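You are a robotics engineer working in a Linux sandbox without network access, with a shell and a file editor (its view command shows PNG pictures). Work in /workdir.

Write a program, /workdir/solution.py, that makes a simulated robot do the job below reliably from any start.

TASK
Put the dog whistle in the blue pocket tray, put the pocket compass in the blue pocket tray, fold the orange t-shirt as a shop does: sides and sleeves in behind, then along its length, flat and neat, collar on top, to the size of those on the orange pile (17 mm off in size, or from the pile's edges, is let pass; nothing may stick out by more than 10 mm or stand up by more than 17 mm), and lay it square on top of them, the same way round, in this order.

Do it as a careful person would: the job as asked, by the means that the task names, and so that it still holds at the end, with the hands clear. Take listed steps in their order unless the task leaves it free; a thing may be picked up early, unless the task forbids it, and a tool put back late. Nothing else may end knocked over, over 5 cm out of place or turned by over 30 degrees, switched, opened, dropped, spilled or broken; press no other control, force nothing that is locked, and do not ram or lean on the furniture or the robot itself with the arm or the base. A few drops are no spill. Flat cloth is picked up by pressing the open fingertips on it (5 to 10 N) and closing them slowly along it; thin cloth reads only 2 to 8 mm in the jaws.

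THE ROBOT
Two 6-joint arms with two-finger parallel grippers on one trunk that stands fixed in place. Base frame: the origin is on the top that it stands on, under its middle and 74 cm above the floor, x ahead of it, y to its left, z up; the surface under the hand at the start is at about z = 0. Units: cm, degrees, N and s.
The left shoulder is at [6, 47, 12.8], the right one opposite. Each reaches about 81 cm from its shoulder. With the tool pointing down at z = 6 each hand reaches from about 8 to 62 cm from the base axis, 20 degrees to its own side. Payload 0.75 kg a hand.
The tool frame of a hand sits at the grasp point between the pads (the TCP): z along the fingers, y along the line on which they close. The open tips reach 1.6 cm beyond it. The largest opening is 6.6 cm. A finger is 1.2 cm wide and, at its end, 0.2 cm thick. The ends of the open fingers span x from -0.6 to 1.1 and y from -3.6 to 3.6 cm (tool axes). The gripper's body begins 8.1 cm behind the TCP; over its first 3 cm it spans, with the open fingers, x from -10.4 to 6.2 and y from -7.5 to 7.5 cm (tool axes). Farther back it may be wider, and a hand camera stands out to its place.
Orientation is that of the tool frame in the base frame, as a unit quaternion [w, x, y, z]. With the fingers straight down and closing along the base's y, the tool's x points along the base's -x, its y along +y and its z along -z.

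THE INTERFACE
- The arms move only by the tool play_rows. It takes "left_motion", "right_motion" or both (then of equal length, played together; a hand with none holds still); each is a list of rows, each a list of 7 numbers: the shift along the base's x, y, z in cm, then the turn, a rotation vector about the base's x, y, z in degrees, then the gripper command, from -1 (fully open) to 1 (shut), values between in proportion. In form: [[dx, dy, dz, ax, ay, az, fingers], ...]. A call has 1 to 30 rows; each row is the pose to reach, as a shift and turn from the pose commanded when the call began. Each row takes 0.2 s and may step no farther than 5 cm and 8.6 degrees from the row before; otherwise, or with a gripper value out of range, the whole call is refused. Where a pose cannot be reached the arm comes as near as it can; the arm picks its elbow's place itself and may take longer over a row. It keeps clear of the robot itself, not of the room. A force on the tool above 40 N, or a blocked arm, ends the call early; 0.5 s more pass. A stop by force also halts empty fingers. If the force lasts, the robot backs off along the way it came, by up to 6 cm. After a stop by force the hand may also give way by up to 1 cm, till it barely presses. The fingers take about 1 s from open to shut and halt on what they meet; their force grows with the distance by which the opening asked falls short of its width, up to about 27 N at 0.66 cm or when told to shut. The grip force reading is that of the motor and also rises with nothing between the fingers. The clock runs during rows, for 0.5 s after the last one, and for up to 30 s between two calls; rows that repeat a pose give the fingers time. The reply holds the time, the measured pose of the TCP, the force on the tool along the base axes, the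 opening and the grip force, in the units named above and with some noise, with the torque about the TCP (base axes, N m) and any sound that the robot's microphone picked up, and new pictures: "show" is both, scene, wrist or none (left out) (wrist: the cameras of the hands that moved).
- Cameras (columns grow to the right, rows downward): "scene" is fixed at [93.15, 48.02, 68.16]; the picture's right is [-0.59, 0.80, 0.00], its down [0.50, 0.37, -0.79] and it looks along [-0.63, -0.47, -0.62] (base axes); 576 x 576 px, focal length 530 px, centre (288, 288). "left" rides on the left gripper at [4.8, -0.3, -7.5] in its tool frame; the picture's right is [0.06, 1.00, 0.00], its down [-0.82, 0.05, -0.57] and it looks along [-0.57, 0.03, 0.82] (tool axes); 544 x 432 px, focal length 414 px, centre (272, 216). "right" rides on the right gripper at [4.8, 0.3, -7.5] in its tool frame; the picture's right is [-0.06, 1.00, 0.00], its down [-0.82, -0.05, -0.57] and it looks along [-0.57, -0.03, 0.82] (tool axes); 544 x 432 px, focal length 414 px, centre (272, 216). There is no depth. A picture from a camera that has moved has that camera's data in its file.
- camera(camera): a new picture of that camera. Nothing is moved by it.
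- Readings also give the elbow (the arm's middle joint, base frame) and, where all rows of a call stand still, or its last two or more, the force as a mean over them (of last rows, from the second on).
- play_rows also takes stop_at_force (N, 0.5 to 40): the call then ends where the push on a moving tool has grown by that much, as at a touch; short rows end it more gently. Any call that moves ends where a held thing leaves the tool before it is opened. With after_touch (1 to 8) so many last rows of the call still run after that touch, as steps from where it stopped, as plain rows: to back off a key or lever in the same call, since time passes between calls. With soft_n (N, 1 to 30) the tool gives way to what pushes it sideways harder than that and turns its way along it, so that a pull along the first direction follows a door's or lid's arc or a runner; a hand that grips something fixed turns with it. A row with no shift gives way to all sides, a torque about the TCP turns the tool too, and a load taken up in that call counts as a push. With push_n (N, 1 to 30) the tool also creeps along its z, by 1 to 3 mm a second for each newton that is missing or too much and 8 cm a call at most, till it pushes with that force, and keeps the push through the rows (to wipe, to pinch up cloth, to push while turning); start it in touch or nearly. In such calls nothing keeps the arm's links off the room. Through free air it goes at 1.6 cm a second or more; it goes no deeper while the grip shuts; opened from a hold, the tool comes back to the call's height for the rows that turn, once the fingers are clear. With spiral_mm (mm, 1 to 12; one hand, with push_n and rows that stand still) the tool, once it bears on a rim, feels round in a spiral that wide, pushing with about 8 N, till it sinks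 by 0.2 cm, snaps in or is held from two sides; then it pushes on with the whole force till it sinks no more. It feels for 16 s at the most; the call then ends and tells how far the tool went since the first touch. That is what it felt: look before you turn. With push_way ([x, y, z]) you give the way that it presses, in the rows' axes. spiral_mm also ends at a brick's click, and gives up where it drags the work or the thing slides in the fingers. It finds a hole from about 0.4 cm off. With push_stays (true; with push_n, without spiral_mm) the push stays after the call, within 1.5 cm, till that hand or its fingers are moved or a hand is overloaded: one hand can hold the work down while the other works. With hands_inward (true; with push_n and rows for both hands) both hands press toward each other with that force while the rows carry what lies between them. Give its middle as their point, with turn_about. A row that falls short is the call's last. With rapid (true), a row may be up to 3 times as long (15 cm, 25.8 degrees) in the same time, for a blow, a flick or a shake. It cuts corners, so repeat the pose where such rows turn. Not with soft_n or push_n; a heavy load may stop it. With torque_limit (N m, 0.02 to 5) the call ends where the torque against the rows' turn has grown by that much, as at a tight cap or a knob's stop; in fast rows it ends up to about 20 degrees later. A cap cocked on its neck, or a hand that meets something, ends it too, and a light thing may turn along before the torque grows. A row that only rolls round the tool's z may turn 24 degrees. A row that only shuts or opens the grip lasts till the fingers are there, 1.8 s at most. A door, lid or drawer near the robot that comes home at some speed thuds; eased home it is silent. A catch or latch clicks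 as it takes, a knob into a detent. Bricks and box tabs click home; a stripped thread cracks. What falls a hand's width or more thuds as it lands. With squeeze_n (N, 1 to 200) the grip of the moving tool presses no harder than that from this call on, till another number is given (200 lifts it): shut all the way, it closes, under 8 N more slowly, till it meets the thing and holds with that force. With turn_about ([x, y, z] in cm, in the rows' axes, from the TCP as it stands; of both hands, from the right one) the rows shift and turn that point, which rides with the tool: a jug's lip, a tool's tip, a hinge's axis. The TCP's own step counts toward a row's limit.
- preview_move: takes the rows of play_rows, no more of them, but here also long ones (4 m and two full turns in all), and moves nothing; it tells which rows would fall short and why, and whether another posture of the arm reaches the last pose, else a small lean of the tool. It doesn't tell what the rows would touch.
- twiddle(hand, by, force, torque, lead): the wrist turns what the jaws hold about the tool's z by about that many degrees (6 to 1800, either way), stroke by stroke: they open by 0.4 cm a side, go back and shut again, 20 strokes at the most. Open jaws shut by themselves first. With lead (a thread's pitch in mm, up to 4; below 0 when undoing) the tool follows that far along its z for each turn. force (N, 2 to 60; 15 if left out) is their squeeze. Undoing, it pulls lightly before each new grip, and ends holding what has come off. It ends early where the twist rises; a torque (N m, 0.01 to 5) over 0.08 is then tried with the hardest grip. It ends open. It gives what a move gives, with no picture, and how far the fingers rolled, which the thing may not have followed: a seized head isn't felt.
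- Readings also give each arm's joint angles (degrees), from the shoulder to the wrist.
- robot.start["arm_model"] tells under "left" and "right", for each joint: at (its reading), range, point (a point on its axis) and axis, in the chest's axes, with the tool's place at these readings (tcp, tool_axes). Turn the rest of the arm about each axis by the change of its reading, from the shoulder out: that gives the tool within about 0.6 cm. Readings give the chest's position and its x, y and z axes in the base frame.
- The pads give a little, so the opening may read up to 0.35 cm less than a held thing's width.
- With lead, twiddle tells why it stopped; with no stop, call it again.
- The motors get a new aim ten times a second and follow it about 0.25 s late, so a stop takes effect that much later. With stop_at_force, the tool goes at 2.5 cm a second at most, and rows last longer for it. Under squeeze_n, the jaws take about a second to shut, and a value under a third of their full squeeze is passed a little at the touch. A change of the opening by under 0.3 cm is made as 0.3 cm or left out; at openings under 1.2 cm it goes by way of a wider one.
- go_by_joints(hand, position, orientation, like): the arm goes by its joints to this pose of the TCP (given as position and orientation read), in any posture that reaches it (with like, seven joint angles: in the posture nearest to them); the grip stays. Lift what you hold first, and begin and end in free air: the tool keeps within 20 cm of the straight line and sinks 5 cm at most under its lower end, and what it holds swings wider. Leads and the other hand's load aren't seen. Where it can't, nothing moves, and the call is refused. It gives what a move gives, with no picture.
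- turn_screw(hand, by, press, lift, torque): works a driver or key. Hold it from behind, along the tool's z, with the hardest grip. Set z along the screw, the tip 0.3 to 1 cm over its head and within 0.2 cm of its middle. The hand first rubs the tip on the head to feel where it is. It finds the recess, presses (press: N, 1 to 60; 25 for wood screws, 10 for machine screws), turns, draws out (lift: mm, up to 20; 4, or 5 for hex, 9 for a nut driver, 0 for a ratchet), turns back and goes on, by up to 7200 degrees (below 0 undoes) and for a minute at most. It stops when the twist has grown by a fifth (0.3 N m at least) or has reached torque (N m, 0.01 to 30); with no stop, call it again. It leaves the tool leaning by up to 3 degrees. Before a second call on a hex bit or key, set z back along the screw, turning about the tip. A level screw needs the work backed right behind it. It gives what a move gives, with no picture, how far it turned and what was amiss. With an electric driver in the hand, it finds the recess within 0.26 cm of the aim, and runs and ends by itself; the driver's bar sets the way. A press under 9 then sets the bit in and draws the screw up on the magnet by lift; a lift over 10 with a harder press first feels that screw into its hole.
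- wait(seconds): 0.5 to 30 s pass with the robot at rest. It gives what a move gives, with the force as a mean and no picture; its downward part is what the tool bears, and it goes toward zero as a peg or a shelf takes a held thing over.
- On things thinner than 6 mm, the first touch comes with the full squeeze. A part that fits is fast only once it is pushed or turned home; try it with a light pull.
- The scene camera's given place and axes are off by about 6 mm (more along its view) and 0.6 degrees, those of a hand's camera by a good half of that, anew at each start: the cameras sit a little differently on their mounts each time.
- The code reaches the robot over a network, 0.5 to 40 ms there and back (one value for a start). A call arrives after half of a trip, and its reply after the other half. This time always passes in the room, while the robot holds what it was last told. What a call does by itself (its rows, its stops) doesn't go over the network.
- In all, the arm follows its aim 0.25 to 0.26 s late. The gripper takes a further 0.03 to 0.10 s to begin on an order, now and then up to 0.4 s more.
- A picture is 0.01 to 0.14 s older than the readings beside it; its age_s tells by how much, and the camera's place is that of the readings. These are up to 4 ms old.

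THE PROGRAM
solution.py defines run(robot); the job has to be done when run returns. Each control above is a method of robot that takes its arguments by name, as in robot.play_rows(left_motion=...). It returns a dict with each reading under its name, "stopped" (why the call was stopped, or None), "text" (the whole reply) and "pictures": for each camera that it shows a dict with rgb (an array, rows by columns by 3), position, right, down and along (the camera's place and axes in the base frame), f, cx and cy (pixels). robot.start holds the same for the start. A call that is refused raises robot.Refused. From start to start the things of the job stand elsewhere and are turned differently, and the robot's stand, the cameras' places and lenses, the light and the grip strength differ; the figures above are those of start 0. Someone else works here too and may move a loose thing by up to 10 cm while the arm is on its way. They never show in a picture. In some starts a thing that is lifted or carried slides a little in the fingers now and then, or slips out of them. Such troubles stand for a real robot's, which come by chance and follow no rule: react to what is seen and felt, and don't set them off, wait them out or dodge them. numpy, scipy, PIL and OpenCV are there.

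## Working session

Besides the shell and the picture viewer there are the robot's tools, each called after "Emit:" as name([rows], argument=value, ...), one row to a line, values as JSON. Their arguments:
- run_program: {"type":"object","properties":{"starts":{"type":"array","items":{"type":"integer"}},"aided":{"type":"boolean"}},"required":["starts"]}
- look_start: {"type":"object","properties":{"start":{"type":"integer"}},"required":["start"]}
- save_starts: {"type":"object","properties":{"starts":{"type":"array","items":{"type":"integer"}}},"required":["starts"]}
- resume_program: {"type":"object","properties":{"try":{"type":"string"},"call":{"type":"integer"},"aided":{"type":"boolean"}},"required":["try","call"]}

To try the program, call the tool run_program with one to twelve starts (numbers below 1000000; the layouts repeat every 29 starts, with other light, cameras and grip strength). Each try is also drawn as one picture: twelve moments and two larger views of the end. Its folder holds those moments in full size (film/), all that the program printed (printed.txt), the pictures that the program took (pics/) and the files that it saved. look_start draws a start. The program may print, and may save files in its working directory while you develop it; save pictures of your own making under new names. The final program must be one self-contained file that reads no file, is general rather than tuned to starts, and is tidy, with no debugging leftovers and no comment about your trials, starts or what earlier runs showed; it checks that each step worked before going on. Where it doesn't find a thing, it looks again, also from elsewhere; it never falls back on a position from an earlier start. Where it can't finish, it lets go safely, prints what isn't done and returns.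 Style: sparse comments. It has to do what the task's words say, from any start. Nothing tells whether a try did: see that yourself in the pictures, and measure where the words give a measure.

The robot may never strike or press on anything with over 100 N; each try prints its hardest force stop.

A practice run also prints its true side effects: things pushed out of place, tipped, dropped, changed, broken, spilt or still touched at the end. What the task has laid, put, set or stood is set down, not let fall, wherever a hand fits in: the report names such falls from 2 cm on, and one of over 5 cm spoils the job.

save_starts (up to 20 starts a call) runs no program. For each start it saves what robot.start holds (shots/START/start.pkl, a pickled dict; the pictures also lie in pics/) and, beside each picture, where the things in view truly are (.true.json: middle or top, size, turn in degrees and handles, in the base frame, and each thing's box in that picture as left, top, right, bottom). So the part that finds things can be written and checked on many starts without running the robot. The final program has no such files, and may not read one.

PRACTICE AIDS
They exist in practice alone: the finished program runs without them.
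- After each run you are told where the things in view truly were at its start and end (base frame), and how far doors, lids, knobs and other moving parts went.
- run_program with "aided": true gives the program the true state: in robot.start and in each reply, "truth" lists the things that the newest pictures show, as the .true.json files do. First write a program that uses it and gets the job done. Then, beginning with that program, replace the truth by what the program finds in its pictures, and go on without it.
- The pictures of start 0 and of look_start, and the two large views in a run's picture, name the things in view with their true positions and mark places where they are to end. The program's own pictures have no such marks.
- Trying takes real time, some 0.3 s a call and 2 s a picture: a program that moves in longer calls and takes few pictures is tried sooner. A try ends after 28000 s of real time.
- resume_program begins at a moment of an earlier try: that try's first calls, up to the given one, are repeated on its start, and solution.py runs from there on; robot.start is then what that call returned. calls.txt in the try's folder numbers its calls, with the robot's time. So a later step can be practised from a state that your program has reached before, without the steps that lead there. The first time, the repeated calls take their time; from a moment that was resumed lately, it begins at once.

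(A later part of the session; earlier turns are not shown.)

```bash
cd /workdir; ls; wc -l dev/*.py
```

```text
dev
dev_022
old
pics
runs
shots
solution.py
start0
tools
view
  129 dev/arms.py
  163 dev/cal.py
  192 dev/cloth.py
  221 dev/core.py
  139 dev/dev.py
   28 dev/e23.py
   17 dev/e25.py
   27 dev/exp.py
  217 dev/flat.py
  167 dev/fold.py
   85 dev/job.py
  154 dev/pile.py
   46 dev/resume.py
   91 dev/see.py
  143 dev/shirt.py
  213 dev/things.py
 2032 total
```

```bash
cd /workdir; cat dev/core.py dev/cal.py dev/arms.py
```

```text
from dataclasses import dataclass, replace
from itertools import permutations, product

import cv2
import numpy as np
from scipy import ndimage, optimize
from scipy.spatial import cKDTree
from scipy.spatial.transform import Rotation as Rot

HANDS = ("left", "right")
SHOULDER = {"left": np.array([6.0, 47.0, 12.8]), "right": np.array([6.0, -47.0, 12.8])}
UP = np.array([0.0, 0.0, 1.0])
OPEN = 6.6


def vec(*v):
    return np.array(v, float)


def norm(v):
    return float(np.linalg.norm(v))


def unit(v):
    return np.asarray(v, float) / (norm(v) + 1e-12)


def cross(a, b):
    return vec(a[1] * b[2] - a[2] * b[1], a[2] * b[0] - a[0] * b[2], a[0] * b[1] - a[1] * b[0])


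def angle(y, x):
    return float(np.degrees(np.arctan2(y, x)))


def heading(v):
    return angle(v[1], v[0])


def turned(rotvec):
    return cv2.Rodrigues(np.radians(np.asarray(rotvec, float)))[0]


def turn_of(matrix):
    return np.degrees(cv2.Rodrigues(matrix)[0].ravel())


def along(deg):
    return vec(np.cos(np.radians(deg)), np.sin(np.radians(deg)))


def left_of(v):
    return vec(-v[1], v[0])


def wrap(a, period=360.0):
    return (a + period / 2) % period - period / 2


def at(p, z):
    return vec(p[0], p[1], z)


def bearing(hand, p):
    return heading(np.asarray(p)[:2] - SHOULDER[hand][:2])


@dataclass(frozen=True)
class Pose:
    """Fingers down with the camera facing `yaw`, then the tips leant by the vector `lean` (degrees)."""
    p: np.ndarray
    yaw: float
    lean: np.ndarray
    gap: float

    def axes(self):
        return turned((self.lean[1], -self.lean[0], 0)) @ turned((0, 0, self.yaw)) * (-1, 1, -1)

    def but(self, **changes):
        return replace(self, **changes)

    def to(self, p, z=None):
        return replace(self, p=np.asarray(p, float) if z is None else at(p, z))

    def up(self, dz):
        return self.to(self.p + dz * UP)

    def blend(self, other, t):
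        return Pose(*(a + (b - a) * t for a, b in zip((self.p, self.yaw, self.lean, self.gap),
                                                      (other.p, other.yaw, other.lean, other.gap))))


def apart(a, b):
    return max(norm(b.p - a.p), 0.55 * np.hypot(b.yaw - a.yaw, norm(b.lean - a.lean)))


def pose_from(hand, p, axes, gap):
    z = axes[:, 2]
    lean = unit(z[:2]) * angle(norm(z[:2]), -z[2])
    yaw = heading(turned((-lean[1], lean[0], 0)) @ -axes[:, 0])
    pose = Pose(np.asarray(p, float), yaw, lean, gap)
    return pose.but(yaw=yaw + 360 * round(joints(hand, pose)[5] / 360))


def skeleton(hand, p, z):
    """Elbow, wrist, the shoulder's and elbow's axis, the forearm's direction and the wrist's hinge."""
    w = p - 20.0 * z - SHOULDER[hand]
    d, out = norm(w), unit(at(w, 0))
    upper = np.arctan2(w @ out, w[2]) - np.arccos(np.clip((d * d + 36.4) / (61.2 * d), -1, 1))
    elbow = 30.6 * (np.sin(upper) * out + np.cos(upper) * UP)
    fore = unit(w - elbow)
    return elbow, w, vec(-out[1], out[0], 0), fore, unit(cross(fore, z))


def joints(hand, pose):
    """Shoulder-to-wrist distance and the five joint angles after the waist."""
    _, y, z = pose.axes().T
    elbow, w, side, fore, hinge = skeleton(hand, pose.p, z)
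    out = cross(side, UP)
    shoulder, wound = angle(elbow @ out, elbow[2]) - 11.2, heading(w) - pose.yaw
    return (norm(w), shoulder, angle(fore @ out, fore[2]) - shoulder, angle(cross(side, hinge) @ fore, side @ hinge),
            angle(norm(cross(fore, z)), fore @ z), wound + wrap(angle(cross(hinge, y) @ z, hinge @ y) - wound))


def posture(hand, pose):
    return vec(bearing(hand, pose.p - 20 * pose.axes()[:, 2]), *joints(hand, pose)[1:])


def bent(hand, p, axes, offsets):
    """Turn the six joints on by `offsets` from the posture that has the tool at p; gives the turn and the new p."""
    elbow, wrist, side, fore, hinge = skeleton(hand, p, axes[:, 2])
    total, p = np.eye(3), p - SHOULDER[hand]
    for axis, pivot, by in zip((axes[:, 2], hinge, fore, side, side, UP), (wrist, wrist, wrist, elbow, 0, 0), offsets[::-1]):
        step = turned(axis * by)
        total, p = step @ total, pivot + step @ (p - pivot)
    return total, p + SHOULDER[hand]


BALLS = np.array([(0, 0, -3), (-7, 0, -12), (0, -4, -11), (0, 4, -11), (4, 0, -9), (-2, 0, -16)])
RADII = np.r_[4, 4.5, 4.5, 4.5, 3.5, 5, [4] * 10]
BODY = np.array([(-10.4, 0, -8.1), (6.2, 0, -8.1), *product((-2, 2), (-7.5, 7.5), [-8.1])])


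def bulk(hand, pose):
    """The centres of balls that cover the hand and the arm."""
    axes = pose.axes()
    elbow, wrist = skeleton(hand, pose.p, axes[:, 2])[:2]
    arm = np.vstack([wrist + np.outer(np.arange(6) / 5, elbow - wrist), np.outer(np.arange(4) / 3, elbow)])
    return np.vstack([pose.p + BALLS @ axes.T, SHOULDER[hand] + arm])


def cramp(hand, pose):
    """How much nearer than it should the hand comes to the trunk, and to its own arm's base."""
    palm = pose.p - 8 * pose.axes()[:, 2]
    return (RADII + 3.5 - np.hypot(*bulk(hand, pose).T[:2])).max(), min(19.8 - norm((palm - SHOULDER[hand])[:2]), 27 - palm[2])


def strain(hand, pose):
    """Zero or less where the arm takes the pose with some room to spare."""
    d, shoulder, elbow, twist, bend, roll = joints(hand, pose)
    axes = pose.axes()
    overhang = norm((pose.p - 20 * axes[:, 2] - SHOULDER[hand])[:2])
    lowest = pose.p[2] + (BODY @ axes[2]).min()
    return max(4 * max(cramp(hand, pose)), 4 * (d - 58.5), shoulder - 64, -95 - shoulder, elbow - 160, abs(twist) - 85,
               bend - 116, 12 - bend, abs(roll) - 164, 4 * (9 - overhang), 4 * (1.2 - lowest))


def room(poses):
    """The clearance between the two arms."""
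    a, b = (bulk(h, poses[h]) for h in HANDS)
    return (np.linalg.norm(a[:, None] - b, axis=-1) - RADII[:, None] - RADII).min()


def eased(hand, pose, most=80.0):
    """The pose with the least further lean, outward or inward, that the arm can take."""
    if strain(hand, pose) <= 0:
        return pose
    out = along(bearing(hand, pose.p))
    best = (np.inf, pose)
    for extra in sorted(np.arange(-40, most, 2.0), key=abs):
        tried = pose.but(lean=pose.lean + extra * out)
        s = strain(hand, tried)
        if s <= 0:
            return tried
        best = min(best, (s, tried), key=lambda b: b[0])
    return best[1]


def unwound(hand, pose):
    roll = joints(hand, pose)[5]
    return pose.but(yaw=pose.yaw + roll - np.clip(roll, -165, 165))


def facing(hand, p, yaw=None, gap=OPEN, lean=(0.0, 0.0), period=360.0):
    b = bearing(hand, p)
    return eased(hand, Pose(np.asarray(p, float), b if yaw is None else b + wrap(yaw - b, period), vec(*lean), gap))


LENS = vec(4.8, 0, -7.5)
SIGHT = unit(vec(-0.53, 0, 0.85))


def view_pose(hand, target, distance, near, slants=(0, 10, 20, 30), sides=(-40, 0, 40)):
    """A pose from which the hand's camera looks at target, as steeply and as close to `near` as can be."""
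    best = (np.inf, None)
    b = bearing(hand, target)
    for slant in slants:
        for side in (0,) if slant == 0 else sides:
            ray = at(np.sin(np.radians(slant)) * along(b + side), -np.cos(np.radians(slant)))
            base = turned(unit(cross(SIGHT, ray)) * angle(norm(cross(SIGHT, ray)), SIGHT @ ray))
            for spin in range(0, 360, 15):
                axes = turned(spin * ray) @ base
                pose = pose_from(hand, at(target, 0) - distance * ray - axes @ LENS, axes, OPEN)
                cost = 20 * max(0, strain(hand, pose)) + slant + 0.05 * abs(pose.yaw - near.yaw) + 0.2 * abs(joints(hand, pose)[3])
                best = min(best, (cost, pose), key=lambda c: c[0])
    return best[1]


def tool_reading(reply, hand):
    w, x, y, z = reply[hand + "_orientation"]
    return vec(*reply[hand + "_position"]), Rot.from_quat([x, y, z, w]).as_matrix()

CELL = 0.25
CORNER = vec(-10, -75)
GRID = CORNER + CELL * np.stack(np.mgrid[:320, :600], -1)


def blur(image, sigma):
    return cv2.GaussianBlur(np.asarray(image, np.float32), (0, 0), sigma)


def disc(radius):
    return cv2.getStructuringElement(cv2.MORPH_ELLIPSE, (2 * radius + 1,) * 2)


def grown(mask, by):
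    return (cv2.dilate if by > 0 else cv2.erode)(mask.astype(np.uint8), disc(abs(by))) > 0


@dataclass(frozen=True)
class Camera:
    p: np.ndarray
    axes: np.ndarray
    f: float
    centre: np.ndarray

    def pixel(self, points, z=None):
        if z is not None:
            points = np.concatenate([points, np.full(np.shape(points)[:-1] + (1,), z)], -1)
        q = (points - self.p) @ self.axes
        return self.centre + self.f * q[..., :2] / np.maximum(q[..., 2:], 1e-3)

    def ground(self, pixels, z=0.0):
        ray = (np.asarray(pixels) - self.centre) / self.f @ self.axes[:, :2].T + self.axes[:, 2]
        return self.p[:2] + ray[..., :2] * (z - self.p[2]) / np.minimum(ray[..., 2:], -1e-3)

    def plan(self, image, z=0.0):
        """The image laid on the table's grid, as if all in it were at height z."""
        u = np.clip(self.pixel(GRID, z), -9, 9999).astype(np.float32)
        return cv2.remap(np.asarray(image, np.float32), u[..., 0], u[..., 1], cv2.INTER_LINEAR)


class Shot:
    def __init__(self, name, reply):
        pic = reply["pictures"][name]
        self.name, self.rgb = name, np.asarray(pic["rgb"])
        self.given = Camera(vec(*pic["position"]), np.array([pic["right"], pic["down"], pic["along"]], float).T,
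                            pic["f"], vec(pic["cx"], pic["cy"]) - 0.5)
        self.cam = self.given
        self.tool = tool_reading(reply, name) if name in HANDS else None
        light = np.log(blur(self.rgb, 1.2) + 4)
        self.grey = light.mean(-1)
        self.tint = light[..., ::2] - light[..., 1:2]
        spot = self.given.ground(np.stack(np.mgrid[:self.rgb.shape[0], :self.rgb.shape[1]][::-1], -1))
        likely = (np.abs(spot - (25, 0)) < (25, 50)).all(-1) & (np.abs(self.tint).max(-1) < 0.3) & (self.grey > 4.1)
        if likely.sum() > 500:
            self.tint -= np.median(self.tint[likely], 0)
        self.grey -= np.median(self.grey[likely]) if likely.sum() > 500 else 5.0

    def bare(self):
        smooth = np.hypot(*np.gradient(blur(self.grey, 1.5))) < 0.012
        return grown((np.linalg.norm(self.tint, axis=-1) < 0.06) & (np.abs(self.grey) < 0.35) & smooth, -3)

    def orange(self):
        red, blue = np.moveaxis(self.tint, -1, 0)
        glaring = (self.rgb[..., 0] > 250) & (red > 0.27) & (blue < -0.55)
        sure = grown(grown(glaring | (red > 0.48) & (blue < -0.25) & (red > -0.38 * blue) & (self.grey > -1.7), -1), 1)
        return sure | (grown(sure, 3) & (red - blue > 0.62) & (blue < -0.15))

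    def printed(self):
        red, blue = np.moveaxis(self.tint, -1, 0)
        return grown(grown((red < 0.4) & (blue < -0.25) & (self.grey < -0.65) & (self.grey > -1.5), -1), 1)

    def cloth(self):
        orange = self.orange()
        return ndimage.binary_fill_holes(ndimage.binary_propagation(orange, mask=orange | grown(self.printed(), 1) & grown(orange, 14)))

    def blue(self):
        return grown(grown((self.tint[..., 1] - self.tint[..., 0] > 0.55) & (self.tint[..., 1] > 0.2), -2), 2)

    def brass(self):
        return (self.tint[..., 1] < -0.4) & (self.tint[..., 0] < -0.36 * self.tint[..., 1])

    def dark(self):
        return (self.grey < -0.45) & (self.tint[..., 1] > -0.25) & ~grown(self.orange() | self.blue(), 2)

    def hidden(self):
        """Fingers and arms: whatever is dark and runs out of the picture, and the picture's rim."""
        rim = np.pad(np.zeros(np.subtract(self.grey.shape, 2), bool), 1, constant_values=True)
        black = (self.grey < -1.35) & ~grown(self.orange() | self.blue(), 2)
        parts = ndimage.label((self.dark() & (self.grey < -0.7)) | black | rim)[0]
        return grown(parts == parts[0, 0], 4)


class Calibration:
    """Joint offsets and camera mounts, found by making the table's grain agree between pictures."""
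    SLOT = {"scene": slice(0, 6), "left": slice(6, 18), "right": slice(18, 30)}
    SPREAD = vec(*[0.5] * 6, *[1, 0.5, 0.5, 3, 1.5, 2.5, 0.22, 0.22, 0.22, 0.25, 0.25, 0.25] * 2)

    def __init__(self):
        self.errors = np.zeros(30)
        self.doubt = np.diag(self.SPREAD ** 2)

    def offsets(self, hand):
        return self.errors[self.SLOT[hand]][:6]

    def camera(self, shot, errors=None):
        e, cam = (self.errors if errors is None else errors)[self.SLOT[shot.name]], shot.given
        if shot.tool is None:
            return replace(cam, p=cam.p + e[:3], axes=turned(e[3:]) @ cam.axes)
        p, axes = shot.tool
        turn, tip = bent(shot.name, p, axes, e[:6])
        return replace(cam, p=tip + turn @ (cam.p - p + axes @ e[6:9]), axes=turn @ turned(axes @ e[9:]) @ cam.axes)

    def grain(self, shot):
        cam = self.camera(shot)
        mask = (cam.plan(shot.bare()) > 0.99).astype(np.float32)
        grey = cam.plan(blur(shot.grey, max(0.3, 0.4 * CELL * cam.f / cam.p[2]))) * mask
        fine, coarse = (blur(grey, s / CELL) / (blur(mask, s / CELL) + 1e-6) for s in (0.35, 1.5))
        mask = grown(mask, -3).astype(np.float32)
        band = (fine - coarse) * mask
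        spread = np.sqrt(blur(band ** 2, 3 / CELL) / (blur(mask, 3 / CELL) + 1e-6))
        return np.clip(band / (spread + 5e-4), -2.5, 2.5), mask

    @staticmethod
    def matches(first, second, half, reach):
        (a, mask_a), (b, mask_b) = first, second
        shared = cv2.blur(mask_a * mask_b, (2 * half + 1,) * 2)
        edge, found = half + reach, []
        for i, j in edge + (half + 4) * np.argwhere(shared[edge:-edge:half + 4, edge:-edge:half + 4] > 0.65):
            near, far = np.s_[i - half:i + half + 1, j - half:j + half + 1], np.s_[i - edge:i + edge + 1, j - edge:j + edge + 1]
            both, power_a, power_b = (cv2.matchTemplate(big, small, cv2.TM_CCORR) for big, small in (
                (b[far], a[near]), (mask_b[far], a[near] ** 2), (b[far] ** 2, mask_a[near])))
            score = both / np.sqrt(np.maximum(power_a * power_b, (1.2 * half) ** 4))
            p, q = np.unravel_index(score.argmax(), score.shape)
            if score[p, q] > 0.5 and 0 < min(p, q) and max(p, q) < 2 * reach:
                peak = [0.5 * (s[0] - s[2]) / (s[0] - 2 * s[1] + s[2]) for s in (score[p - 1:p + 2, q], score[p, q - 1:q + 2])]
                found.append((GRID[i, j], GRID[i, j] + CELL * (vec(p, q) - reach + peak)))
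        return np.array(found)

    def fit(self, shots):
        for half, reach, scales in ((22, 24, (4, 2, 1)), (20, 14, (1, 0.5)), (16, 6, (0.4, 0.2)), (16, 3, (0.2, 0.15))):
            cams, grains = [self.camera(s) for s in shots], [self.grain(s) for s in shots]
            pairs = [(i, j, self.matches(grains[i], grains[j], half, reach)) for i in range(len(shots)) for j in range(i)]
            pairs = [(i, j, cams[i].pixel(m[:, 0], 0), cams[j].pixel(m[:, 1], 0)) for i, j, m in pairs if len(m)]
            if not pairs:
                return

            def misfit(errors):
                now = [self.camera(s, errors) for s in shots]
                return np.vstack([now[i].ground(u) - now[j].ground(v) for i, j, u, v in pairs])

            for scale in np.repeat(scales, 2):
                off = misfit(self.errors)
                weight = np.repeat(1 / (1.5 * scale * (1 + (off ** 2).sum(1) / (2 * scale) ** 2)), 2)
                slope = np.stack([(misfit(self.errors + d) - off).ravel() * weight for d in 1e-3 * np.eye(30)], 1) * 1e3
                self.doubt = np.linalg.inv(slope.T @ slope + np.diag(self.SPREAD ** -2))
                self.errors = self.errors - self.doubt @ (slope.T @ (off.ravel() * weight) + self.errors / self.SPREAD ** 2)

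    def tip_doubt(self, hand):
        pose = facing(hand, vec(32, 0.2 * SHOULDER[hand][1], 1))
        slope = np.stack([bent(hand, pose.p, pose.axes(), d)[1] - pose.p for d in np.eye(6)], 1)
        return np.sqrt(np.trace(slope @ self.doubt[self.SLOT[hand], self.SLOT[hand]][:6, :6] @ slope.T))


class Unfinished(Exception):
    """The job can't be carried on."""


class Mishap(Exception):
    """A step has gone wrong and can be tried again."""


class Arms:
    """Takes true poses and makes up for joint offsets, friction and sag."""
    FRICTION = vec(0.2, 0.8, 0.45, 0, 0, 0)
    SAG = vec(0, 1.5, 0, 0, 0, 0)

    def __init__(self, robot):
        self.robot, self.last, self.settled = robot, robot.start, True
        self.cal, self.obstacles = Calibration(), {}
        self.way = {h: np.zeros(6) for h in HANDS}
        self.trim = {h: np.zeros(3) for h in HANDS}
        self.aim = {h: self.read(h, min(OPEN, self.gap(h))) for h in HANDS}
        self.sent = {h: self.order(h, self.aim[h]) for h in HANDS}

    def clock(self):
        return self.last["clock"]

    def gap(self, hand):
        return self.last[hand + "_grip_width"]

    def read(self, hand, gap=0.0):
        p, axes = tool_reading(self.last, hand)
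        turn, p = bent(hand, p, axes, self.cal.offsets(hand))
        return pose_from(hand, p, turn @ axes, gap)

    def order(self, hand, pose):
        axes = pose.axes()
        turn, p = bent(hand, pose.p, axes, self.FRICTION * self.way[hand] - self.SAG - self.cal.offsets(hand))
        return p + self.trim[hand], turn @ axes

    def calibrate(self, shots):
        before = {h: self.read(h) for h in HANDS}
        self.cal.fit(shots)
        for h, old in before.items():
            new = self.read(h, self.aim[h].gap)
            self.aim[h] = new.to(new.p + self.aim[h].p - old.p)
        for shot in shots:
            shot.cam = self.cal.camera(shot)

    def path(self, legs, pace):
        hands = [h for h in HANDS if any(h in leg for leg in legs)]
        now, rows = {h: self.aim[h] for h in hands}, []
        for leg in legs:
            goal = {h: leg.get(h, now[h]) for h in hands}
            n = max(leg.get("rows", 1), *(int(np.ceil(apart(now[h], goal[h]) / leg.get("pace", pace))) for h in hands))
            between = [{h: now[h].blend(goal[h], i / n) for h in hands} for i in range(1, n)]
            rows += [{h: unwound(h, eased(h, unwound(h, q))) if strain(h, q) > 2 else q for h, q in row.items()} for row in between] + [goal]
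            now = goal
        return rows

    def orders(self, poses, most):
        """Commands for the poses, with more put in wherever a step would be too long."""
        was, sent, rows = dict(self.aim), dict(self.sent), []
        for row in poses:
            for h, q in row.items():
                self.way[h] = np.clip(self.way[h] + posture(h, q) - posture(h, was[h]), -1, 1)
            new = {h: self.order(h, q) for h, q in row.items()}
            steps = {h: (new[h][0] - sent[h][0], turn_of(new[h][1] @ sent[h][1].T)) for h in row}
            n = 1 + int(max(max(norm(shift) / 4.95, norm(turn) / 8.5) for shift, turn in steps.values()) / most)
            rows += [{h: (sent[h][0] + shift * i / n, turned(turn * i / n) @ sent[h][1], row[h].gap)
                      for h, (shift, turn) in steps.items()} for i in range(1, n + 1)]
            was, sent = row, new
        return rows

    def play(self, rows, options):
        motions = {h + "_motion": [[*map(float, p - self.sent[h][0]), *map(float, turn_of(axes @ self.sent[h][1].T)),
                                    float(np.clip(1 - 2 * gap / OPEN, -1, 1))] for p, axes, gap in (row[h] for row in rows)]
                   for h in rows[0]}
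        try:
            self.last, self.settled = self.robot.play_rows(**motions, **options), False
        except self.robot.Refused as refusal:
            self.aim = {h: self.read(h, self.aim[h].gap) for h in HANDS}
            raise Mishap(f"a move was refused ({refusal})")
        self.sent.update({h: order[:2] for h, order in rows[-1].items()})
        return not (self.last["stopped"] or "out of reach" in self.last["text"])

    def move(self, *legs, pace=4.0, strict=True, **options):
        """Each leg maps hands to poses and may set its own "pace" (cm a row) or least number of "rows"."""
        poses = self.path(legs, pace)
        if min(room({**self.aim, **row}) for row in poses) < min(0.5, room(self.aim) - 0.5):
            raise Mishap("the arms would meet")
        rapid = max(leg.get("pace", pace) for leg in legs) > 5
        rows = self.orders(poses, 3 if rapid else 1)
        if rapid:
            options["rapid"] = True
        done = all(self.play(rows[i:i + 30], options) for i in range(0, len(rows), 30))
        for h, pose in poses[-1].items():
            now = self.read(h, pose.gap)
            self.aim[h] = pose if done else now
            if self.last["stopped"]:
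                self.sent[h], self.trim[h] = tool_reading(self.last, h), np.zeros(3)
            elif "push_n" in options:
                self.aim[h] = self.aim[h].to(now.p)
                p, axes = self.order(h, self.aim[h])
                self.sent[h] = p + 0.6 * axes[:, 2], axes
            elif not done:
                self.sent[h] = self.order(h, now)
            elif pose.p[2] > 4.5:
                self.trim[h] += np.clip(0.4 * (pose.p - now.p), -0.5, 0.5)
        if strict and not done and max(apart(self.aim[h], q) for h, q in poses[-1].items()) > 2.5:
            raise Mishap("an arm was stopped")

    def settle(self, hands, within=0.3, axes=(1, 1, 1)):
        for _ in range(3):
            off = {h: (self.aim[h].p - self.read(h).p) * axes for h in hands}
            if max(map(norm, off.values())) < within:
                return
            for h in hands:
                self.trim[h] += np.clip(off[h], -1.2, 1.2)
            self.play(self.orders([{h: self.aim[h] for h in hands}], 1), {})

    def go(self, *legs, strict=True):
        self.move(*legs, pace=9.0, strict=strict)

    def look(self, name):
        if not self.settled:
            self.last, self.settled = self.robot.wait(seconds=0.5), True
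        shot = Shot(name, {**self.last, **self.robot.camera(camera=name)})
        shot.cam = self.cal.camera(shot)
        return shot
```

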